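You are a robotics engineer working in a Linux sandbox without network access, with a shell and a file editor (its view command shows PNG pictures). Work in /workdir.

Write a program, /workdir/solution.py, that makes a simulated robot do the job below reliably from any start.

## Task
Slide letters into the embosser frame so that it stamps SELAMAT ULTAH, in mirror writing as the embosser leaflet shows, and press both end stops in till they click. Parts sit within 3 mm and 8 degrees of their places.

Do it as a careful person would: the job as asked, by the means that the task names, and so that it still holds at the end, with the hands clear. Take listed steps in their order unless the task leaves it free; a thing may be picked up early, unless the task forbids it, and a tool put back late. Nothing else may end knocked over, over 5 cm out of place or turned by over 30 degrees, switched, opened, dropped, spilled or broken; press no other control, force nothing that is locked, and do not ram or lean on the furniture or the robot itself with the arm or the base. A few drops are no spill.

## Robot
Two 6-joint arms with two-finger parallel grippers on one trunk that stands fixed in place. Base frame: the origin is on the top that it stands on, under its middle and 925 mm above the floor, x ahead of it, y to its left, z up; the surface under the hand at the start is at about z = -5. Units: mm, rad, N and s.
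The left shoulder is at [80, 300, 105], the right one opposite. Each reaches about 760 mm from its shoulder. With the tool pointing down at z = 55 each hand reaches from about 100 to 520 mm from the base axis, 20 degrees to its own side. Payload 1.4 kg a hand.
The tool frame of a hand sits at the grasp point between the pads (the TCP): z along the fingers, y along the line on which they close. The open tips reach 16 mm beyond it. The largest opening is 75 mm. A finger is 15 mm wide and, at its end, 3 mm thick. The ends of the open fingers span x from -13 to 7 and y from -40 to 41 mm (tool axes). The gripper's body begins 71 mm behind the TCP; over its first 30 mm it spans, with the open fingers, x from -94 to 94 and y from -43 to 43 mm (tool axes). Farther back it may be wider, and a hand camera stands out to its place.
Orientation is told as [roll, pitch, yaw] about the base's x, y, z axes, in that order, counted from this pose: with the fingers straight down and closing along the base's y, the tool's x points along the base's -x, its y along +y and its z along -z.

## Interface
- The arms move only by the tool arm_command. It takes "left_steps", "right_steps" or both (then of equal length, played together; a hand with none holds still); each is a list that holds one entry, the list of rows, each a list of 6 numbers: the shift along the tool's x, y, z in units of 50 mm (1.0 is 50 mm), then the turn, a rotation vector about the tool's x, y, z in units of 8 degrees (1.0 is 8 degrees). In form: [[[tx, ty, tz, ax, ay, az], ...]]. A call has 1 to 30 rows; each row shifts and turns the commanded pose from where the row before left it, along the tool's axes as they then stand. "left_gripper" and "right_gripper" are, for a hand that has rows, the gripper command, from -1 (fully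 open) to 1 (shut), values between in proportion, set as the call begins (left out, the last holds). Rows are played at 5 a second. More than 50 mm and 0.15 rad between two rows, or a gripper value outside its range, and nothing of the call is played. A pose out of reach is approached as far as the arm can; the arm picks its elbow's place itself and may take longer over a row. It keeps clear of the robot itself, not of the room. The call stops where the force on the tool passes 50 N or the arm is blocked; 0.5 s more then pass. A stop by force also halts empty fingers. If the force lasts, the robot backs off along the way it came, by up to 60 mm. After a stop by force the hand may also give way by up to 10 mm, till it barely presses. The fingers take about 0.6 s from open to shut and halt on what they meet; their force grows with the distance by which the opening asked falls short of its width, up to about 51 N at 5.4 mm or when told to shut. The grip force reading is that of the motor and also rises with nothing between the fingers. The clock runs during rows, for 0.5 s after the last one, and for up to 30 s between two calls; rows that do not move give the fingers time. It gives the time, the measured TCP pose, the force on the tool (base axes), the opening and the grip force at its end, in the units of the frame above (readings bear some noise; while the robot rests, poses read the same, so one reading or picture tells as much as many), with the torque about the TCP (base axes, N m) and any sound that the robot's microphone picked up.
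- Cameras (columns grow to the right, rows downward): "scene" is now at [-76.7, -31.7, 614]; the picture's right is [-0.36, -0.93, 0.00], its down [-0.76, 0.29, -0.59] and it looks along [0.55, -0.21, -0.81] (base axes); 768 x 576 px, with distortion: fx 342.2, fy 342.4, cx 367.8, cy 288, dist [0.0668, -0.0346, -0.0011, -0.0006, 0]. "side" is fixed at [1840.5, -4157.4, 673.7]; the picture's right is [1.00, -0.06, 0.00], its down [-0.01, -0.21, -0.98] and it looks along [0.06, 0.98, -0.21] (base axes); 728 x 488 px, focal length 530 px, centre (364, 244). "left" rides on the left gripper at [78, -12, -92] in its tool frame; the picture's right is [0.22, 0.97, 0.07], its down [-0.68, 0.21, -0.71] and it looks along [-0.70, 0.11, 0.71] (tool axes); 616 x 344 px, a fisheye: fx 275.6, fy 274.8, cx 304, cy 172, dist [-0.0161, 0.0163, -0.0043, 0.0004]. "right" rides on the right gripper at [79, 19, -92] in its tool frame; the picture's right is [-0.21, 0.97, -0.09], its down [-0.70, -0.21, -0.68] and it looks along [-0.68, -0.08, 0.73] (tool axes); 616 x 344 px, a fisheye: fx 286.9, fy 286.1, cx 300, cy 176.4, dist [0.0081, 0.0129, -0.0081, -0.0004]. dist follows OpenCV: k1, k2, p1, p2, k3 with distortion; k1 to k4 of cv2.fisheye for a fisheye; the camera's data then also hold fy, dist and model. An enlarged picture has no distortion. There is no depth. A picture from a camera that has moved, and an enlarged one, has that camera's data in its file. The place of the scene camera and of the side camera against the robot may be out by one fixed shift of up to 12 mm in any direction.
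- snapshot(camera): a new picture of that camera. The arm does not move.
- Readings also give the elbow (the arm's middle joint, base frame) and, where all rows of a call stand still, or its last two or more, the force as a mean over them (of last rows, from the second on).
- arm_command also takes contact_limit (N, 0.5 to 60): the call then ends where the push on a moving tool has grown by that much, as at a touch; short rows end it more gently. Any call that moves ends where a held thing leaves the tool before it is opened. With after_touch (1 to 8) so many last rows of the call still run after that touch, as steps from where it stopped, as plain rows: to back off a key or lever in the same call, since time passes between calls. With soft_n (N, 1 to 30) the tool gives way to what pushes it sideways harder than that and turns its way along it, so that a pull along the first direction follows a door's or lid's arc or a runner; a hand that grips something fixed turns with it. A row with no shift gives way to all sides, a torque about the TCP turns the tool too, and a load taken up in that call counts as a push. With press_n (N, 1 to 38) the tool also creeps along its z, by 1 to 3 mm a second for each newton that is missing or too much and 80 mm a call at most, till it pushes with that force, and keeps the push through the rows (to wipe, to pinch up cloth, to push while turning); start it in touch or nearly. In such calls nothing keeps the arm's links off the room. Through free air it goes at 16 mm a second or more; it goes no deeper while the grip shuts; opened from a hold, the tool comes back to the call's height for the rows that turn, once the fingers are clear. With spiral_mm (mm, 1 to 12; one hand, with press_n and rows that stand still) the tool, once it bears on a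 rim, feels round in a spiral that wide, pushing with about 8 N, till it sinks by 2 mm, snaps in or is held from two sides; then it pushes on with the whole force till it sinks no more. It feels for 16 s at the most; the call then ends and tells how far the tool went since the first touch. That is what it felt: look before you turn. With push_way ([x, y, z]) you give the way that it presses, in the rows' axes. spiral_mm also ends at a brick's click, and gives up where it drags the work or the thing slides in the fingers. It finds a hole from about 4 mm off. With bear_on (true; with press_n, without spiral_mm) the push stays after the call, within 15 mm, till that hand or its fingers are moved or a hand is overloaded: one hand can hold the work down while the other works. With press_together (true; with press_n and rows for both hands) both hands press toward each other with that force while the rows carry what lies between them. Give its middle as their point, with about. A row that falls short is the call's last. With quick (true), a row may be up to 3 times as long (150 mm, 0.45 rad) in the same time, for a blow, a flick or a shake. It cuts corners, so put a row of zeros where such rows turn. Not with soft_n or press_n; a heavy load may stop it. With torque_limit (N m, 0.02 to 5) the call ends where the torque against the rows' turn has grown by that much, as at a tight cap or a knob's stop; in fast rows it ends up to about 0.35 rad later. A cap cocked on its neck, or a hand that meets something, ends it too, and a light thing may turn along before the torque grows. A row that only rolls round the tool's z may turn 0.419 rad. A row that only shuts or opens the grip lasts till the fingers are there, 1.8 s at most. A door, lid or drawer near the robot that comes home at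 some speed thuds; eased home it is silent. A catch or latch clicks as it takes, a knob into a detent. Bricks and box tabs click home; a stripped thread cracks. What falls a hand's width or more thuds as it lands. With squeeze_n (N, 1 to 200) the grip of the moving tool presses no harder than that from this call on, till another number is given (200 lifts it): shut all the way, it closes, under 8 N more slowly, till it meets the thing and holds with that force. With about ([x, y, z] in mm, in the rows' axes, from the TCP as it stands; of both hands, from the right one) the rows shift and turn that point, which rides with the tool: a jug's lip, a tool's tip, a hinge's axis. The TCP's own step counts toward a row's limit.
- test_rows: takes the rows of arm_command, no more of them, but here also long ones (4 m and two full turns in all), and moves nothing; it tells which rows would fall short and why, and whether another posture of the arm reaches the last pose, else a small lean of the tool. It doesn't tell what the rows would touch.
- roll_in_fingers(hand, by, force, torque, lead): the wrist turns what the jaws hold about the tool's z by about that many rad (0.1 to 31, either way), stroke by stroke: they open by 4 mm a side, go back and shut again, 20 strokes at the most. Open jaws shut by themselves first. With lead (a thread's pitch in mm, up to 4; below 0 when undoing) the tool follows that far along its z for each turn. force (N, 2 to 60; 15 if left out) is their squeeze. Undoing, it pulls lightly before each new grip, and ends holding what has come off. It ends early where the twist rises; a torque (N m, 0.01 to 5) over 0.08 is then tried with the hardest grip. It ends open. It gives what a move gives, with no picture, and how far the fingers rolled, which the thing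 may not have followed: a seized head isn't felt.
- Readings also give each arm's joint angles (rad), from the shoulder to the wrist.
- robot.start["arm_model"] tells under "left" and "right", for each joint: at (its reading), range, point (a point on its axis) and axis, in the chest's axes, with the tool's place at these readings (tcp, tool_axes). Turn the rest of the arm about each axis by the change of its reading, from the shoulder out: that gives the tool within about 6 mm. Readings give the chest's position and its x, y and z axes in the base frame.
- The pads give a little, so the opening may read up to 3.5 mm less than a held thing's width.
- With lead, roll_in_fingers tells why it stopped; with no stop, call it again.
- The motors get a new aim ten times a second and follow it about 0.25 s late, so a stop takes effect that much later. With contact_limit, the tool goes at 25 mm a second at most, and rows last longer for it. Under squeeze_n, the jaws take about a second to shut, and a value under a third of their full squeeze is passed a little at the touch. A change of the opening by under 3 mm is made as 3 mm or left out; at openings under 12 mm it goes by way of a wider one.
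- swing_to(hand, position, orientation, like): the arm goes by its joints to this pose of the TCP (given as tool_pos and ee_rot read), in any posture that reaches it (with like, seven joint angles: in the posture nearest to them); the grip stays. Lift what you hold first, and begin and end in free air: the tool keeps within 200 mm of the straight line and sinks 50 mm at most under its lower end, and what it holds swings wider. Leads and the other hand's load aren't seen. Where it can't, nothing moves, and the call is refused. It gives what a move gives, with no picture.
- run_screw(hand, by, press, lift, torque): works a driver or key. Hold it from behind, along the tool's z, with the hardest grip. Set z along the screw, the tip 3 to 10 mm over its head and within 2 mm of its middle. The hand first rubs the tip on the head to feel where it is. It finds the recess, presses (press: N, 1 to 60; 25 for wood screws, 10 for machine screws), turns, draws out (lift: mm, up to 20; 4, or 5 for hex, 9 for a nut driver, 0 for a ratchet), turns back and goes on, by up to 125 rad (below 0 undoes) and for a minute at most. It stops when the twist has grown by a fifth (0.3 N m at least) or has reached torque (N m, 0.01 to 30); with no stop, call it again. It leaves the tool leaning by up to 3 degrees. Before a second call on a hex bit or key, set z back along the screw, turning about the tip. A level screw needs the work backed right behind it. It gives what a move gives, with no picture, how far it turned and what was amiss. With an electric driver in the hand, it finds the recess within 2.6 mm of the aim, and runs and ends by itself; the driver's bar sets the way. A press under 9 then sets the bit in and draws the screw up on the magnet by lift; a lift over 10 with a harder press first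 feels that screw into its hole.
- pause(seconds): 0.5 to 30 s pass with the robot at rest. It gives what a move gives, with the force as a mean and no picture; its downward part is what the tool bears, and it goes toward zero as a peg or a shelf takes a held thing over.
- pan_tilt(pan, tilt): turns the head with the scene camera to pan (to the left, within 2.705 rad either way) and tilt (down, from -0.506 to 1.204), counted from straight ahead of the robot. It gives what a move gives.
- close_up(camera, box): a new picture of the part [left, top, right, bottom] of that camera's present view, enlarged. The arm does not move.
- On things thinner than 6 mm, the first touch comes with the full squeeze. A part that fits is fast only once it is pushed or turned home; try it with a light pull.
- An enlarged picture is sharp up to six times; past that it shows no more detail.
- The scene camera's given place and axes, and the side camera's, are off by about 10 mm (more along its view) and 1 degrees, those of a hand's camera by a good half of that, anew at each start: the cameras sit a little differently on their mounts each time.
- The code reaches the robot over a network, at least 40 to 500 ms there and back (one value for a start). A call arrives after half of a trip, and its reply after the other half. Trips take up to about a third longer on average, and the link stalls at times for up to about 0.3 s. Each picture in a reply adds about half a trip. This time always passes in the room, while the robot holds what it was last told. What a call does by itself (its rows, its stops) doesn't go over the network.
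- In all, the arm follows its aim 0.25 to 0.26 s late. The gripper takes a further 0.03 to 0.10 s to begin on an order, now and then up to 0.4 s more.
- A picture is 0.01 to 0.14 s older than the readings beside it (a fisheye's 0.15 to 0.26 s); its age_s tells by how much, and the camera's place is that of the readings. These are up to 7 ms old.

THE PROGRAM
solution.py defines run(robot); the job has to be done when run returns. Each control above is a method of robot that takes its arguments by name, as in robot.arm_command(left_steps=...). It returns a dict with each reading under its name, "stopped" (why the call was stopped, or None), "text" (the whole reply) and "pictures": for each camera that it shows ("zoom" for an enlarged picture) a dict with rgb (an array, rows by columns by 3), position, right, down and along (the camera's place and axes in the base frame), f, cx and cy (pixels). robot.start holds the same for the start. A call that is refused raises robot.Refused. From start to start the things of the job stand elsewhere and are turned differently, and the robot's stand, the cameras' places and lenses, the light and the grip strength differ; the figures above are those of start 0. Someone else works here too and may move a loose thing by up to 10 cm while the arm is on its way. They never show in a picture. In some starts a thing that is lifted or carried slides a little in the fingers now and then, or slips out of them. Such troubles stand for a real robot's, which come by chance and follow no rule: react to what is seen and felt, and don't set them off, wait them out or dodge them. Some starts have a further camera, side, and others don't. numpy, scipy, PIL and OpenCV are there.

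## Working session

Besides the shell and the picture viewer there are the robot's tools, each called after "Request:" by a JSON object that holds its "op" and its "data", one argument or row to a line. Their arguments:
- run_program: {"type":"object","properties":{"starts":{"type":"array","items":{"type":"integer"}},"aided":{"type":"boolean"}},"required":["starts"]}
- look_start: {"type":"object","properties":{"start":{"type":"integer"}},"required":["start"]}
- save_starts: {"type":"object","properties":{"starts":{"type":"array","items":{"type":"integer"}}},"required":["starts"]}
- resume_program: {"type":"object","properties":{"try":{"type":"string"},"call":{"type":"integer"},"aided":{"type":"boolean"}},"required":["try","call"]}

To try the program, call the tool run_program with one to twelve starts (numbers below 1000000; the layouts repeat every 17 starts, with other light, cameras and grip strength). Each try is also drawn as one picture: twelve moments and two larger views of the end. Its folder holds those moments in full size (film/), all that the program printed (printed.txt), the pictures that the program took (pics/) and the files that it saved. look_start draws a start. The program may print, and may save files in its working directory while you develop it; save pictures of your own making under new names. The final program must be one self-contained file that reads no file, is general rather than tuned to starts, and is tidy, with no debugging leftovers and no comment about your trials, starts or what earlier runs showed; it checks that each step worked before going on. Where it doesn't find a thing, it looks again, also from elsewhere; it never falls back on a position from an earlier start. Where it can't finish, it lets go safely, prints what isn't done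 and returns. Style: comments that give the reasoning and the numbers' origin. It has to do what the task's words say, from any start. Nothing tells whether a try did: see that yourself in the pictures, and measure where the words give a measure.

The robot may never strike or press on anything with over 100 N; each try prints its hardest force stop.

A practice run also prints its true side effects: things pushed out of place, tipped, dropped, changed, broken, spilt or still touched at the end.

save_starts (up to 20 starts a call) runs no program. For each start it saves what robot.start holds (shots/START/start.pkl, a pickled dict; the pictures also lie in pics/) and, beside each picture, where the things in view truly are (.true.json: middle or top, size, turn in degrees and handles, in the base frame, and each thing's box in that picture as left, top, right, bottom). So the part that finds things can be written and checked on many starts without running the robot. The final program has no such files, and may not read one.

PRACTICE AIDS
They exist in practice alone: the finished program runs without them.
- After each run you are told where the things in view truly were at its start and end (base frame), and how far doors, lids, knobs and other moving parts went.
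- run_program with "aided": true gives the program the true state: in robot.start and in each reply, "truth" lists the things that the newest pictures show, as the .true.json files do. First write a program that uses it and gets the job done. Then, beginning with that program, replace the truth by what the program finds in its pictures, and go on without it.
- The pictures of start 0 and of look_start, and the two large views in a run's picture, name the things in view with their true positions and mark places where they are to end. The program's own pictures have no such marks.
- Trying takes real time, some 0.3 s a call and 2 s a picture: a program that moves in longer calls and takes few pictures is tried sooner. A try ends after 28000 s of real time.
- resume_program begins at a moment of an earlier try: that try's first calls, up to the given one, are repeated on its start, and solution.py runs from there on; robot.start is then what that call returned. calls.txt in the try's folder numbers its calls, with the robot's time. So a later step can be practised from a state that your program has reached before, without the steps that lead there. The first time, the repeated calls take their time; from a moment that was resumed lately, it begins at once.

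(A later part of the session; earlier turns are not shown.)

```bash
cd /workdir/dev; cat src/p0_head.py src/p1_geometry.py src/p2_picture.py
```

```text
"""Sets SELAMAT ULTAH in the embosser frame and presses both end stops in.

The leaflet says "drop in at the left, slide to the right": S E L A M A T and an end stop in
the far channel, then U L T A H and an end stop in the near one. The letters are mirrored, so
the first of a word ends at the right, and their heads point away from the robot.

The arms are read some degrees and up to a centimetre wrong, while a part has half a
millimetre of play in its pocket, and the scene camera may hang metres away. So all is done
with the hand cameras: they are calibrated on their own fingers and on the board, and every
grasp and insertion is steered by what one picture shows of fingers, part and frame together.

Lengths are in mm and angles in rad. A pose is a 4 x 4 matrix, or a stack of them.
"""
import itertools

import cv2
import numpy as np
from scipy.spatial import ConvexHull
from scipy.spatial.transform import Rotation


# ---------------------------------------------------------------------------------------------
# Poses
# ---------------------------------------------------------------------------------------------

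DEG = np.pi / 180
X, Y, Z = 0, 1, 2


def shift(x=0.0, y=0.0, z=0.0):
    offset = np.stack(np.broadcast_arrays(x, y, z), -1)
    pose = np.tile(np.eye(4), offset.shape[:-1] + (1, 1))
    pose[..., :3, 3] = offset
    return pose


def turn(axis, angle):
    pose = np.tile(np.eye(4), np.shape(angle) + (1, 1))
    i, j = (axis + 1) % 3, (axis + 2) % 3
    pose[..., i, i] = pose[..., j, j] = np.cos(angle)
    pose[..., j, i] = np.sin(angle)
    pose[..., i, j] = -np.sin(angle)
    return pose


def inv(pose):
    return np.linalg.inv(pose)


def place_of(pose):
    return pose[..., :3, 3]


def apply(pose, points):
    """Points (n x 3, or a single one) carried by a pose, or by each pose of a stack."""
    points = np.asarray(points, float)
    turned = points @ np.swapaxes(pose[..., :3, :3], -1, -2)
    return turned + (pose[..., None, :3, 3] if pose.ndim > 2 and points.ndim > 1 else place_of(pose))


def from_step(step):
    """The pose for a step of six numbers: a shift, then a rotation vector."""
    pose = shift(*step[:3])
    pose[:3, :3] = Rotation.from_rotvec(step[3:]).as_matrix()
    return pose


def to_step(pose):
    return np.r_[place_of(pose), Rotation.from_matrix(pose[:3, :3]).as_rotvec()]


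def yaw_of(pose):
    return np.arctan2(pose[..., Y, X], pose[..., X, X])


def length(vectors):
    return np.linalg.norm(vectors, axis=-1)


def unit(vectors):
    return vectors / np.maximum(length(vectors), 1e-9)[..., None]


def grid(*axes):
    """All combinations of the given values, as one flat array for each axis."""
    return [values.ravel() for values in np.meshgrid(*axes, indexing="ij")]


FINGERS_DOWN = turn(Y, np.pi)


# ---------------------------------------------------------------------------------------------
# Shapes
#
# The sizes are the set's nominal ones, measured in close-ups. A real set is larger or smaller
# by one factor across and another in height; both are measured when the job begins.
# ---------------------------------------------------------------------------------------------

ROWS = ("SELAMAT", "ULTAH")     # far channel, near channel
STOP = "stop"
BLANK = "tile"                  # a tile whose letter hasn't been seen
SAME_HALF_TURNED = ("S", "H", STOP)

# A part's axes: x along the channel, y toward the letter's head, z up from the middle of its foot.
TILE_BODY = np.array([20.0, 19.0, 19.0])
TILE_FOOT = np.array([20.0, 26.0, 2.8])     # runs under the channel's lips
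FOOT_CHAMFER = 1.7
LETTER_SIZE = np.array([11.3, 13.7])        # between the middles of the outer strokes
STROKE_RADIUS = 1.1
LETTER_TOP = 22.0
STOP_BODY = np.array([22.4, 26.0, 18.5])

# The strokes as they read unmirrored, in a unit square. F and K are spare tiles of the set,
# listed so that they aren't taken for an E or an A.
STROKES = {
    "S": [[(1, .85), (.75, 1), (.25, 1), (0, .82), (0, .65), (.25, .53), (.75, .47), (1, .35),
           (1, .18), (.75, 0), (.25, 0), (0, .15)]],
    "E": [[(1, 1), (0, 1), (0, 0), (1, 0)], [(0, .5), (.8, .5)]],
    "L": [[(0, 1), (0, 0), (1, 0)]],
    "A": [[(0, 0), (.5, 1), (1, 0)], [(.18, .35), (.82, .35)]],
    "M": [[(0, 0), (0, 1), (.5, .35), (1, 1), (1, 0)]],
    "T": [[(0, 1), (1, 1)], [(.5, 1), (.5, 0)]],
    "U": [[(0, 1), (0, .2), (.25, 0), (.75, 0), (1, .2), (1, 1)]],
    "H": [[(0, 0), (0, 1)], [(1, 0), (1, 1)], [(0, .5), (1, .5)]],
    "F": [[(1, 1), (0, 1), (0, 0)], [(0, .5), (.8, .5)]],
    "K": [[(0, 0), (0, 1)], [(1, 1), (0, .45)], [(.3, .6), (1, 0)]],
}

# The frame's axes are those of the parts in it, from the middle of its underside.
FRAME_TOP = 20.0
CHANNEL_DEPTH = 7.0
ROW_Y = (23.0, -23.0)
ROW_START = (-80.75, -60.55)    # the pocket's left wall
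ROW_END = (84.1, 64.1)          # the channel's closed end
POCKET = np.array([23.4, 27.0])
SLOT_WIDTH = 20.2               # between the lips
RAIL_HALF = np.array([92.0, 19.0])
HOLDER_HALF = np.array([110.0, 60.0])       # the frame with the blocks that hold its corners

# The board, in the frame's axes. A white line runs round it.
BOARD_Y = 30.0
BOARD_HALF = np.array([380.0, 165.0])
BORDER_HALF = np.array([369.0, 154.0])
BOARD_THICKNESS = 13.0

# Sections through a finger in tool axes: z, x of the back and front edge, y of the inner and
# outer face counted from half the opening.
FINGER = ((16.0, -4.9, 6.7, -0.4, 2.3), (-11.9, -29.3, 7.7, 0.45, 6.7), (-55.0, -67.3, 8.6, 3.0, 24.0))

# Materials, numbered by how bright they are in a picture's red channel.
DARK, BACKGROUND, TEAL, WHITE = -1, 0, 0.25, 1


def prism(corners, low, high):
    return np.array([(x, y, z) for x, y in corners for z in (low, high)], float)


def rectangle(half_x, half_y):
    """Its corners, anticlockwise."""
    return np.array([(-half_x, -half_y), (half_x, -half_y), (half_x, half_y), (-half_x, half_y)])


def sample_lines(lines, spacing):
    """Points spread along straight lines, and the lines' direction at each."""
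    points, directions = [], []
    for a, b in lines:
        count = max(1, int(length(b - a) / spacing))
        points += [a + (b - a) * (k + 0.5) / count for k in range(count)]
        directions += [unit(b - a)] * count
    return np.array(points), np.array(directions)


class Solid:
    """A union of convex pieces, each given as a material and its corners."""

    def __init__(self, pieces, spacing=1.2, creases=True):
        self.pieces, self.creases, self.planes = pieces, creases, []
        self.corners = np.vstack([corners for _, corners in pieces])
        lines = []
        for _, corners in pieces:
            planes = ConvexHull(corners).equations
            planes = planes[np.unique(planes.round(4) + 0.0, axis=0, return_index=True)[1]]
            on_plane = np.abs(corners @ planes[:, :3].T + planes[:, 3]) < 1e-3
            # Lines under 1.6 mm only stand for the round ends of strokes.
            lines += [(corners[i], corners[j]) for i, j in itertools.combinations(range(len(corners)), 2)
                      if (on_plane[i] & on_plane[j]).sum() >= 2 and length(corners[i] - corners[j]) > 1.6]
            self.planes.append(planes)
        self.points, self.directions = sample_lines(lines, spacing)

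    def _cast(self, eye, rays):
        """For each ray the distance, material and normal of what it meets first."""
        distance = np.full(len(rays), np.inf)
        material = np.full(len(rays), BACKGROUND, float)
        normal = np.zeros((len(rays), 3))
        for planes, (piece_material, _) in zip(self.planes, self.pieces):
            slope = rays @ planes[:, :3].T
            slope[np.abs(slope) < 1e-12] = 1e-12
            crossing = -(planes[:, :3] @ eye + planes[:, 3]) / slope
            entries = np.where(slope < 0, crossing, -np.inf)
            entry = entries.max(1)
            hit = (entry < np.where(slope > 0, crossing, np.inf).min(1)) & (entry > 0) & (entry < distance)
            distance[hit], material[hit] = entry[hit], piece_material
            normal[hit] = planes[entries.argmax(1)[hit], :3]
        return distance, material, normal

    def edges(self, eye):
        """The edge points seen from eye: place, direction, a way across, and whether that way is
        the brighter side (1), the darker (-1) or may be either (0)."""
        rays = self.points - eye
        distance = length(rays)
        across = np.cross(unit(rays), self.directions)
        broadside = length(across) > 0.25
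        across = unit(across)
        # A ray just to each side of a point tells whether it is hidden, and what the edge parts.
        (far_a, a, normal_a), (far_b, b, normal_b) = (
            self._cast(eye, unit(rays + side * across)) for side in (0.05, -0.05))
        crease = ((normal_a * normal_b).sum(1) < 0.5) & (a != DARK) & self.creases
        seen = (np.abs(np.minimum(far_a, far_b) - distance) < 0.4) & ((a != b) | crease) & broadside
        brighter = np.where(np.abs(a - b) > 1.5, np.sign(a - b), 0)
        return self.points[seen], self.directions[seen], across[seen], brighter[seen]


class Outline:
    """Level closed loops with the brighter side on their left."""

    def __init__(self, loops, spacing):
        lines = [line for loop in loops for line in zip(loop, np.roll(loop, -1, 0))]
        self.points, self.directions = sample_lines(lines, spacing)

    def edges(self, _eye):
        return self.points, self.directions, np.cross([0, 0, 1], self.directions), np.ones(len(self.points))


def letter_lines(letter):
    return [(np.array(line) - 0.5) * LETTER_SIZE * [-1, 1] for line in STROKES.get(letter, [])]


def body_of(kind):
    return STOP_BODY if kind == STOP else TILE_BODY


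def part_solid(kind, scale):
    body = body_of(kind)
    if kind == STOP:
        return Solid([(TEAL, prism(rectangle(*body[:2] / 2), 0, body[Z]) * scale)])
    half_x, half_y = TILE_FOOT[:2] / 2
    foot = np.vstack([rectangle(half_x, half_y - FOOT_CHAMFER), rectangle(half_x - FOOT_CHAMFER, half_y)])
    pieces = [(WHITE, prism(rectangle(*body[:2] / 2), TILE_FOOT[Z], body[Z])),
              (WHITE, prism(foot, 0, TILE_FOOT[Z]))]
    for line in letter_lines(kind):
        for a, b in zip(line, line[1:]):
            along = unit(b - a) * STROKE_RADIUS
            across = np.array([-along[1], along[0]])
            stroke = [end + out * beyond * along + side * across for end, out in ((a, -1), (b, 1))
                      for beyond, side in ((0, 1), (0, -1), (0.9, 0.5), (0.9, -0.5))]
            pieces.append((DARK, prism(stroke, body[Z], LETTER_TOP)))
    return Solid([(material, corners * scale) for material, corners in pieces])


def fingers_solid(gap):
    pieces = []
    for side in (-1, 1):
        sections = [[(x, side * (gap / 2 + y), z) for x in (back, front) for y in (inner, outer)]
                    for z, back, front, inner, outer in FINGER]
        pieces += [(DARK, np.array(low + high)) for low, high in zip(sections, sections[1:])]
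    return Solid(pieces, creases=False)


def frame_outline(scale):
    """The edges of the frame's bright top: round each rail, and round its pocket and slot."""
    loops = []
    for y, start, end in zip(ROW_Y, ROW_START, ROW_END):
        lips = start + POCKET[X]
        # The lips begin with a step of 1.4 mm and a lead-in of 2.9 mm.
        side = np.array([(start, POCKET[Y] / 2), (lips, POCKET[Y] / 2), (lips, POCKET[Y] / 2 - 1.4),
                         (lips + 2.9, SLOT_WIDTH / 2), (end, SLOT_WIDTH / 2)])
        loops += [loop + [0, y] for loop in (rectangle(*RAIL_HALF), np.vstack([side, side[::-1] * [1, -1]]))]
    return Outline([np.c_[loop, np.full(len(loop), FRAME_TOP)] * scale for loop in loops], 2.0)


def border_outline(scale):
    return Outline([np.c_[rectangle(*BORDER_HALF) + [0, BOARD_Y], np.zeros(4)] * scale], 4.0)


# ---------------------------------------------------------------------------------------------
# Pictures, and fitting shapes to their edges
# ---------------------------------------------------------------------------------------------

class Picture:
    """An enlarged, and so undistorted, picture of a hand camera."""

    def __init__(self, data, arm):
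        self.rgb = cv2.GaussianBlur(np.asarray(data["rgb"], np.float32), (0, 0), 0.7)
        self.focal, self.centre = data["f"], np.array([data["cx"], data["cy"]])
        self.size = np.array(self.rgb.shape[1::-1])
        self.arm, self.joints, self.gap = arm, arm.joints, arm.gap
        self.correction = np.zeros(6)       # what the board shows of the camera's pose beyond the readings

    @property
    def tool(self):
        return self.arm.true_pose(self.joints) @ from_step(self.correction)

    @property
    def camera(self):
        return self.tool @ self.arm.mount

    def pixels(self, points):
        """Where points given in the camera's axes appear."""
        return points[..., :2] / np.maximum(points[..., 2:], 1.0) * self.focal + self.centre

    def rays(self, pixels):
        return np.concatenate([(pixels - self.centre) / self.focal, np.ones_like(pixels[..., :1])], -1)

    def on_level(self, pixels, height):
        """Where the rays through these pixels meet a level plane."""
        camera = self.camera
        rays = self.rays(np.asarray(pixels, float)) @ camera[:3, :3].T
        return place_of(camera) + rays * (height - camera[Z, 3]) / np.minimum(rays[..., 2:], -1e-3)

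    def inside(self, pixels, margin=2):
        return ((pixels >= margin) & (pixels < self.size - 1 - margin)).all(-1)

    def cover(self, things, margin):
        """A mask of what the (solid, pose in the camera's axes) pairs hide, wider by margin pixels."""
        mask = np.zeros(self.rgb.shape[:2], np.uint8)
        for solid, pose in things:
            for _, corners in solid.pieces:
                points = apply(pose, corners)
                if points[:, Z].min() > 5:
                    hull = cv2.convexHull(self.pixels(points).round().astype(np.int32))
                    cv2.fillConvexPoly(mask, hull, 1)
                    cv2.polylines(mask, [hull], True, 1, 1 + 2 * int(margin))
        return mask

    def behind_hand(self):
        """A mask of the fingers, wider by 1 mm at their tips, and of the gripper's body."""
        tool = inv(self.arm.mount)
        mask = self.cover([(fingers_solid(self.gap), tool)], 1 + self.focal / 130)
        columns, rows = np.meshgrid(np.arange(self.size[0]), np.arange(self.size[1]))
        rays = self.rays(np.dstack([columns, rows]).astype(float)) @ tool[:3, :3]
        # From the camera, the body hides all that is more than 72 degrees off the tool's z.
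        mask[-rays[..., X] > 3 * rays[..., Z]] = 1
        return mask


def read(image, pixels):
    """An image's values between its pixels."""
    pixels = np.atleast_2d(pixels).astype(np.float32)
    table = pixels if pixels.ndim == 3 else pixels[:, None]
    values = cv2.remap(image, table[..., 0], table[..., 1], cv2.INTER_LINEAR, borderMode=cv2.BORDER_REPLICATE)
    return values if pixels.ndim == 3 else values[:, 0]


class Edges:
    """The edge points of a shape at a pose (in the camera's axes) that a picture should show."""

    def __init__(self, picture, shape, pose, hidden=None):
        points, directions, across, brighter = shape.edges(place_of(inv(pose)))
        pixels = picture.pixels(apply(pose, points))
        seen = picture.inside(pixels) & (apply(pose, points)[:, Z] > 20)
        if hidden is not None and seen.any():
            seen &= read(hidden, pixels) == 0
        self.picture, self.points, self.pixels, self.brighter = picture, points[seen], pixels[seen], brighter[seen]
        along, across = (picture.pixels(apply(pose, self.points + 0.1 * way[seen])) - self.pixels
                         for way in (directions, across))
        self.along = unit(along)
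        self.normals = self.along[:, ::-1] * [-1, 1]
        self.normals *= np.sign((across * self.normals).sum(1))[:, None]
        self.found, self.weights = self.pixels, np.zeros(len(self.points))

    def search(self, reach, ridge=None):
        """Looks across each edge, up to reach pixels off, for the strongest step of colour or,
        with a ridge image, for its crest."""
        if not len(self.points):
            return self
        step = float(np.clip(reach / 12, 0.5, 1.0))
        offsets = np.arange(-int(reach / step) - 2, int(reach / step) + 3) * step
        line = self.pixels[:, None] + offsets[:, None] * self.normals[:, None]
        image = self.picture.rgb if ridge is None else ridge
        values = np.mean([read(image, line + side * self.along[:, None]) for side in (-1.5, 0, 1.5)], 0)
        if ridge is None:
            slope = (values[:, 2:] - values[:, :-2]) / (2 * step)
            strength = length(slope) * (slope[..., 0] * self.brighter[:, None] >= 0)
        else:
            strength = values[:, 1:-1]
        before, here, after = strength[:, :-2], strength[:, 1:-1], strength[:, 2:]
        peaks = here * (here > before) * (here >= after)
        best = np.arange(len(peaks)), (peaks * np.exp(-(offsets[2:-2] / reach) ** 2)).argmax(1)
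        between = 0.5 * (before - after) / np.minimum(before - 2 * here + after, -1e-6)
        offset = offsets[2:-2][best[1]] + step * np.clip(between[best], -0.5, 0.5)
        self.found = self.pixels + offset[:, None] * self.normals
        # Grain makes slopes of 1 or 2 grey levels a pixel; from 8 on an edge is sure.
        self.weights = np.minimum(peaks[best] / 8, 1)
        return self

    def misses(self, pose):
        """How far across its edge each point was found from where this pose puts it, in pixels."""
        return ((self.found - self.picture.pixels(apply(pose, self.points))) * self.normals).sum(1)

    def slopes(self, pose_for, count):
        """How the points move across their edges with each of count numbers that set the pose."""
        now = self.misses(pose_for(np.zeros(count)))
        return np.stack([(now - self.misses(pose_for(1e-4 * way))) / 1e-4 for way in np.eye(count)], 1)

    def share(self, pose, within):
        """The share of the points that were found within so many pixels of where the pose puts them."""
        hits = (np.abs(self.misses(pose)) < within) & (self.weights > 0.25)
        return hits.mean() if len(hits) >= 20 else 0.0


def robust(misses, width):
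    """Weights that fade for points that have caught a wrong edge."""
    return 1 / (1 + (misses / width) ** 2) ** 2


def fit(picture, shape, pose, hidden, doubt, reach):
    """Moves a shape from a guessed pose (camera's axes) onto the picture's edges.

    doubt is how wrong the guess may be along and about the shape's own axes; further numbers
    also free the shape's size across and its height. reach is how far off, in mm, its edges are
    looked for at first. Returns the pose and the share of the edge points that agree with it.
    """
    doubt = np.asarray(doubt, float)
    per_mm = picture.focal / max(pose[Z, 3], 60.0)
    guess, total = pose, np.zeros(len(doubt))

    def pose_for(change):
        values = np.r_[total + change, 0, 0]
        return guess @ from_step(values[:6]) @ np.diag(1 + np.r_[values[[6, 6, 7]], 0])

    last = max(1.5, 0.4 * per_mm)
    for width in np.r_[np.geomspace(max(reach * per_mm, last), last, 5), last]:
        edges = Edges(picture, shape, pose, hidden).search(width)
        if len(edges.points) < 20:
            return pose, 0.0
        misses, slopes = edges.misses(pose), edges.slopes(pose_for, len(doubt))
        change = np.zeros(len(doubt))
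        for narrowing in (1, 2, 3, 3):
            # Neighbouring points err together, so each counts as if it were off by the search's width.
            weights = edges.weights * robust(misses - slopes @ change, width / narrowing) * (2 / width) ** 2
            change = np.linalg.solve(slopes.T @ (slopes * weights[:, None]) + np.diag(doubt ** -2),
                                     slopes.T @ (weights * misses) - total / doubt ** 2)
        pose = pose_for(change)
        total += change
    return pose, edges.share(pose, 0.6 * last)
```

```bash
cd /workdir/dev; cat src/p3_arm.py; cat x_survey.py src/x_survey.py 2>/dev/null; cat build.py rec.py logs.py mont.py
```

```text
# ---------------------------------------------------------------------------------------------
# The arms
# ---------------------------------------------------------------------------------------------

# Link sizes from the robot's arm_model. Joints are counted here as: heading of the arm's plane,
# shoulder, elbow, wrist pitch, wrist swing out of that plane, roll; alike for both arms.
SHOULDER_OUT, SHOULDER_Z = 20.0, 105.0
UPPER_ARM, FOREARM, FOREARM_CRANK, WRIST_LINK = 264.0, 252.2, 0.2404, 74.1
WRIST_TO_TCP = np.array([44.0, 0.0, 166.2])
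# Its ranges, less the 5 degrees that the robot keeps from their ends and 2 more for the
# friction allowance. The elbow also stays 0.25 rad short of straight.
JOINT_LOW = np.array([-1.9, -1.41, 0.49, -1.41, -1.41, -1.94])
JOINT_HIGH = np.array([1.9, 1.94, 2.93, 1.425, 1.41, 1.94])
# A joint comes to rest about this far short of its command, from either side.
DEAD_BAND = np.array([0.0045, 0.012, 0.0105, 0.008, 0.008, 0.008])
FULL_GAP = 75.0
ROW_SHIFT, ROW_TURN, MAX_ROWS = 50.0, 8 * DEG, 30       # arm_command's units and limit


class Trouble(Exception):
    """A step didn't come out as it should."""


class Arm:
    """One arm with its gripper and camera. Poses are true ones, as far as they are calibrated."""

    def __init__(self, robot, name):
        self.robot, self.name = robot, name
        start = robot.start
        self.base = np.r_[start["arm_model"][name]["point"][0][:2], SHOULDER_Z]
        self.errors = np.zeros(12)      # of the six joints' zeros, the base's place, and three joints' sag
        self.dead_band = DEAD_BAND.copy()
        self.lens = start["pictures"][name]
        self._take(start)
        camera = shift(*self.lens["position"])
        axes = np.array([self.lens[key] for key in ("right", "down", "along")]).T
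        camera[:3, :3] = Rotation.from_matrix(axes).as_matrix()
        self.mount = inv(self.read_pose(self.joints)) @ camera
        self.command, self.command_known = self.joints, False

    def _take(self, reply):
        pose = shift(*reply[self.name + "_tool_pos"])
        pose[:3, :3] = Rotation.from_euler("xyz", reply[self.name + "_ee_rot"]).as_matrix()
        self.joints = self._solve(pose @ FINGERS_DOWN)
        self.gap, self.reply = reply[self.name + "_finger_gap"], reply

    # Kinematics

    def read_pose(self, joints):
        """The tool's pose as the robot reckons it."""
        heading, shoulder, elbow, pitch, swing, roll = np.moveaxis(joints, -1, 0)
        return (shift(*self.base) @ turn(Z, heading) @ shift(SHOULDER_OUT) @ turn(Y, shoulder)
                @ shift(z=UPPER_ARM) @ turn(Y, elbow - FOREARM_CRANK) @ shift(z=FOREARM)
                @ turn(Y, pitch + FOREARM_CRANK) @ shift(z=WRIST_LINK) @ turn(X, swing) @ turn(Z, roll)
                @ shift(*WRIST_TO_TCP))

    def _solve(self, pose):
        """The inverse of read_pose, with the elbow up. Out of reach, the elbow comes out straight."""
        x, y, z = np.moveaxis(apply(pose, -WRIST_TO_TCP) - self.base, -1, 0)
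        heading = np.arctan2(y, x)
        axes = turn(Z, -heading) @ pose
        swing = -np.arcsin(np.clip(axes[..., Y, Z], -1, 1))
        lean = np.arctan2(axes[..., X, Z], axes[..., Z, Z]) % (2 * np.pi)
        out = np.hypot(x, y) - SHOULDER_OUT - WRIST_LINK * np.sin(lean)
        up = z - WRIST_LINK * np.cos(lean)
        bend = np.arccos(np.clip((out ** 2 + up ** 2 - UPPER_ARM ** 2 - FOREARM ** 2)
                                 / (2 * UPPER_ARM * FOREARM), -1, 1))
        shoulder = np.arctan2(out, up) - np.arctan2(FOREARM * np.sin(bend), UPPER_ARM + FOREARM * np.cos(bend))
        elbow = bend + FOREARM_CRANK
        roll = yaw_of(turn(X, -swing) @ turn(Y, -lean) @ axes)
        return np.stack([heading, shoulder, elbow, lean - shoulder - elbow, swing, roll], -1)

    def _bent(self, joints, errors):
        """How far the joints truly stand from their readings. Shoulder, elbow and wrist sag with
        the lever of what they carry, here in metres."""
        _, shoulder, elbow, pitch, _, _ = np.moveaxis(joints, -1, 0)
        hand = 0.13 * np.sin(shoulder + elbow + pitch)
        forearm = FOREARM / 1000 * (np.sin(shoulder + elbow - FOREARM_CRANK) - 1)
        upper_arm = UPPER_ARM / 1000 * np.sin(shoulder)
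        bent = np.zeros_like(joints) + errors[:6]
        bent[..., 1:4] += errors[9:] * np.stack([upper_arm + forearm + hand, forearm + hand, hand], -1)
        return bent

    def true_pose(self, joints, errors=None):
        errors = self.errors if errors is None else errors
        return shift(*errors[6:9]) @ self.read_pose(joints + self._bent(joints, errors))

    def joints_for(self, pose):
        true = self._solve(shift(*-self.errors[6:9]) @ pose)
        joints = true - self._bent(true - self._bent(true, self.errors), self.errors)
        joints[..., 2] = np.where(true[..., 2] < JOINT_LOW[2], np.minimum(true, joints)[..., 2], joints[..., 2])
        return joints

    def leeway(self, pose):
        """How far the joint nearest to its end is from it at this pose; below 0 it is out of reach."""
        joints = self.joints_for(pose)
        return np.minimum(joints - JOINT_LOW, JOINT_HIGH - joints).min(-1)

    @property
    def tool(self):
        return self.true_pose(self.joints)

    # Motion

    def _play(self, commands, **options):
        """Commands these joint values, one a row. Raises Trouble if the robot doesn't follow."""
        poses = self.read_pose(np.array([self.command, *commands]))
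        units = np.repeat([ROW_SHIFT, ROW_TURN], 3)
        rows = []
        for before, after in zip(poses, poses[1:]):
            for left in range(int(length((to_step(inv(before) @ after) / units).reshape(2, 3)).max()) + 1, 0, -1):
                step = to_step(inv(before) @ after) / left
                rows.append((step / units).tolist())
                before = before @ from_step(step)
        for first in range(0, len(rows), MAX_ROWS):
            self._take(self.robot.arm_command(**{self.name + "_steps": [rows[first:first + MAX_ROWS]]}, **options))
            if self.reply["stopped"] or "out of reach" in self.reply["text"]:
                self.command, self.command_known = self.joints, False
                raise Trouble(f"the {self.name} arm stopped: {self.reply['stopped'] or 'out of reach'}")
        self.command = commands[-1]

    def follow(self, path, rest=2):
        """Takes the joints through a path, each commanded ahead by its dead band so that it
        arrives. Rows of rest let it settle, as a picture is up to 0.26 s old."""
        moves = np.diff([self.joints, *path], axis=0)
        ahead = np.clip(moves / 0.001, -1, 1)
        commands = list(np.array(path) + ahead * self.dead_band)
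        self._play(commands + commands[-1:] * rest)
        return (path[-1] - self.joints) * ahead[-1] * (np.abs(moves[-1]) > 0.004)

    def move(self, pose, speed=100.0, rest=2):
        """Moves the tool in a straight line, at speed mm/s."""
        step = to_step(inv(self.tool) @ pose)
        count = int(max(length(step[:3]) / (speed / 5), length(step[3:]) / ROW_TURN)) + 1
        return self.follow([self.joints_for(self.tool @ from_step(step * (k + 1) / count)) for k in range(count)], rest)

    def learn_friction(self, shortfall):
        """Adapts the dead bands to how far a move through free air fell short."""
        self.dead_band = np.clip(self.dead_band + 0.15 * np.clip(shortfall, -0.006, 0.006),
                                 0.3 * DEAD_BAND, 2.5 * DEAD_BAND)

    def find_command(self):
        """Rows count from the commanded pose, which no reading tells at the start or after a stop.
        A swing to where the tool already is sets it."""
        if not self.command_known:
            joints = self.joints
            self._take(self.robot.swing_to(
                hand=self.name, position=self.reply[self.name + "_tool_pos"],
                orientation=self.reply[self.name + "_ee_rot"], like=self.reply[self.name + "_joint angles"]))
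            self.command, self.command_known = joints, True

    def set_gap(self, gap, **options):
        self._play([self.command], **{self.name + "_gripper": float(np.clip(1 - 2 * gap / FULL_GAP, -1, 1))},
                   **options)

    # The camera

    def look(self, point, spread):
        """A picture of about spread rad to each side of a point given in tool axes."""
        ray = unit(apply(inv(self.mount), point))
        middle = unit(ray[:2]) * np.arccos(ray[Z]) * self.lens["f"] + [self.lens["cx"], self.lens["cy"]]
        size = np.array(self.lens["rgb"].shape[1::-1])
        # The enlargement is square whatever the box, so a low box will do, also at the view's rim.
        half = np.array([spread * self.lens["f"], 8])
        middle = np.clip(middle, half, size - half)
        reply = self.robot.close_up(camera=self.name, box=np.r_[middle - half, middle + half].round(1).tolist())
        return Picture(reply["pictures"]["zoom"], self)

    def look_around(self):
        """A wide picture of what lies under the camera and the fingers."""
        return self.look(place_of(self.mount) + [-25, 0, 100], 0.72)

    def calibrate_mount(self):
        """The camera sits up to a centimetre from its given place; its view of the fingers tells where."""
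        picture = self.look([0, 0, -10], 0.6)
        fingers, given = fingers_solid(self.gap), inv(self.mount)
        # Toward their roots the fingers differ from the model.
        low = fingers.points[:, Z] > -48
        fingers.points, fingers.directions = fingers.points[low], fingers.directions[low]
        doubt = [8, 8, 8, 0.004, 0.004, 0.004]
        tries = [fit(picture, fingers, shift(x, y) @ given, None, doubt, 6.0)
                 for x, y in itertools.product((-6, 0, 6), repeat=2)]
        pose, share = max(tries, key=lambda found: found[1])
        if share > 0.5:
            self.mount = inv(pose)
        return share > 0.5
def run(robot):
    robot=Rec(robot)
    for name,sg in(('right',1),('left',-1)):
        a=Arm(robot,name); a.find_command(); m=a.mount.copy(); print(a.calibrate_mount(),to_step(inv(m)@a.mount).round(3))
        a.look_around(); robot.note(survey=name,joints=a.joints,gap=a.gap,cmd=a.command)
        a.set_gap(0)
        P=[(280,295,130,0,0),(300,250,130,-40,0),(380,200,110,30,10),(340,200,125,90,0),(300,150,130,120,0),(350,50,120,70,15),(300,50,100,90,20),(250,50,130,40,0),(380,80,110,0,10),(300,100,125,-50,0),(430,150,100,20,25),(230,300,130,0,0)]
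        for x,y,z,yaw,tilt in P:
            q=a.joints_for(shift(x,-sg*y,z)@turn(Z,sg*yaw*DEG)@FINGERS_DOWN@turn(Y,-tilt*DEG))
            q=np.clip(q,JOINT_LOW,JOINT_HIGH)
            n=int(np.abs(q-a.joints).max()/0.11)+1
            try: print((1000*a.follow(list(np.linspace(a.joints,q,n+1)[1:]))).round(0))
            except Trouble as e: print(e); a.find_command()
            a.look_around(); robot.note(survey=name,joints=a.joints,gap=a.gap,cmd=a.command)
import glob,sys
src=''.join(open(f).read() for f in sorted(glob.glob('/workdir/dev/src/p*.py')))
open('/workdir/dev/lib.py','w').write(src)
if len(sys.argv)>1 and sys.argv[1]!='final':
    src+='\n'+open('/workdir/dev/rec.py').read()+''.join(open('/workdir/dev/'+f).read() for f in sys.argv[1:])
if len(sys.argv)>1: open('/workdir/solution.py','w').write(src)
compile(src,'s','exec')
import pickle as _pk, time as _tm
class Rec:
    """dev only: logs every call and reply"""
    def __init__(s,robot):
        s._r=robot; s.start=robot.start; s.Refused=robot.Refused; s._f=open('log.pkl','wb'); s.n=0
        s._put('start',{},robot.start,0)
    def _put(s,name,kw,r,dt):
        q={k:v for k,v in r.items() if k!='pictures'}
        q['pictures']={c:{a:b for a,b in p.items() if a!='rgb'} for c,p in r.get('pictures',{}).items()}
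        _pk.dump((s.n,name,kw,q,dt),s._f); s._f.flush()
    def note(s,**kw):
        _pk.dump((s.n,'note',kw,{},0),s._f); s._f.flush()
    def __getattr__(s,name):
        f=getattr(s._r,name)
        def g(**kw):
            t=_tm.time(); s.n+=1
            try: r=f(**kw)
            except s.Refused as e:
                s._put(name,kw,{'refused':str(e)},_tm.time()-t); raise
            s._put(name,kw,r,_tm.time()-t); return r
        return g
import pickle,glob,cv2,numpy as np,os,json
np.set_printoptions(precision=2,suppress=True,linewidth=200)
def rundir(k,s=None):
    return sorted(glob.glob(f'/workdir/runs/{int(k):03d}_*'+('' if s is None else f'start{s}')))[0]
def load(k,s=None):
    d=rundir(k,s); f=open(d+'/log.pkl','rb'); o=[]
    while True:
        try: o.append(pickle.load(f))
        except Exception: break
    files=sorted(glob.glob(d+'/pics/*.png'),key=lambda f:int(os.path.basename(f).split('_')[0]))
    by={}
    for f in files: by.setdefault(os.path.basename(f)[:-4].split('_')[1],[]).append(f)
    for n,name,kw,r,dt in o:
        for c,p in r.get('pictures',{}).items():
            while by.get(c):
                f=by[c].pop(0); j=json.load(open(f[:-4]+'.json'))
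                if abs(j['f']-p['f'])<1e-6 and np.allclose(j['position'],p['position']) and j.get('age_s')==p.get('age_s'):
                    p['file']=f; break
    return o
def rgb(p): return cv2.imread(p['file'])[:,:,::-1].copy()
import sys,cv2,numpy as np,os
def mont(files,out,cols=3,w=None,rot=False):
    ims=[]
    for f in files:
        im=cv2.imread(f) if isinstance(f,str) else f
        if rot: im=im[::-1,::-1].copy()
        if w: im=cv2.resize(im,(w,int(im.shape[0]*w/im.shape[1])),interpolation=cv2.INTER_AREA if w<im.shape[1] else cv2.INTER_CUBIC)
        if isinstance(f,str): cv2.putText(im,os.path.basename(f)[:-4],(4,16),0,0.5,(0,255,255),1)
        ims.append(im)
    H=max(i.shape[0] for i in ims);W=max(i.shape[1] for i in ims)
    rows=(len(ims)+cols-1)//cols
    o=np.zeros((rows*H,cols*W,3),np.uint8)
    for k,i in enumerate(ims): o[k//cols*H:k//cols*H+i.shape[0],k%cols*W:k%cols*W+i.shape[1]]=i
    cv2.imwrite(out,o)
if __name__=='__main__':
    out,cols,w=sys.argv[1],int(sys.argv[2]),int(sys.argv[3])
    mont(sys.argv[4:],out,cols,abs(w) or None,rot=w<0)
```

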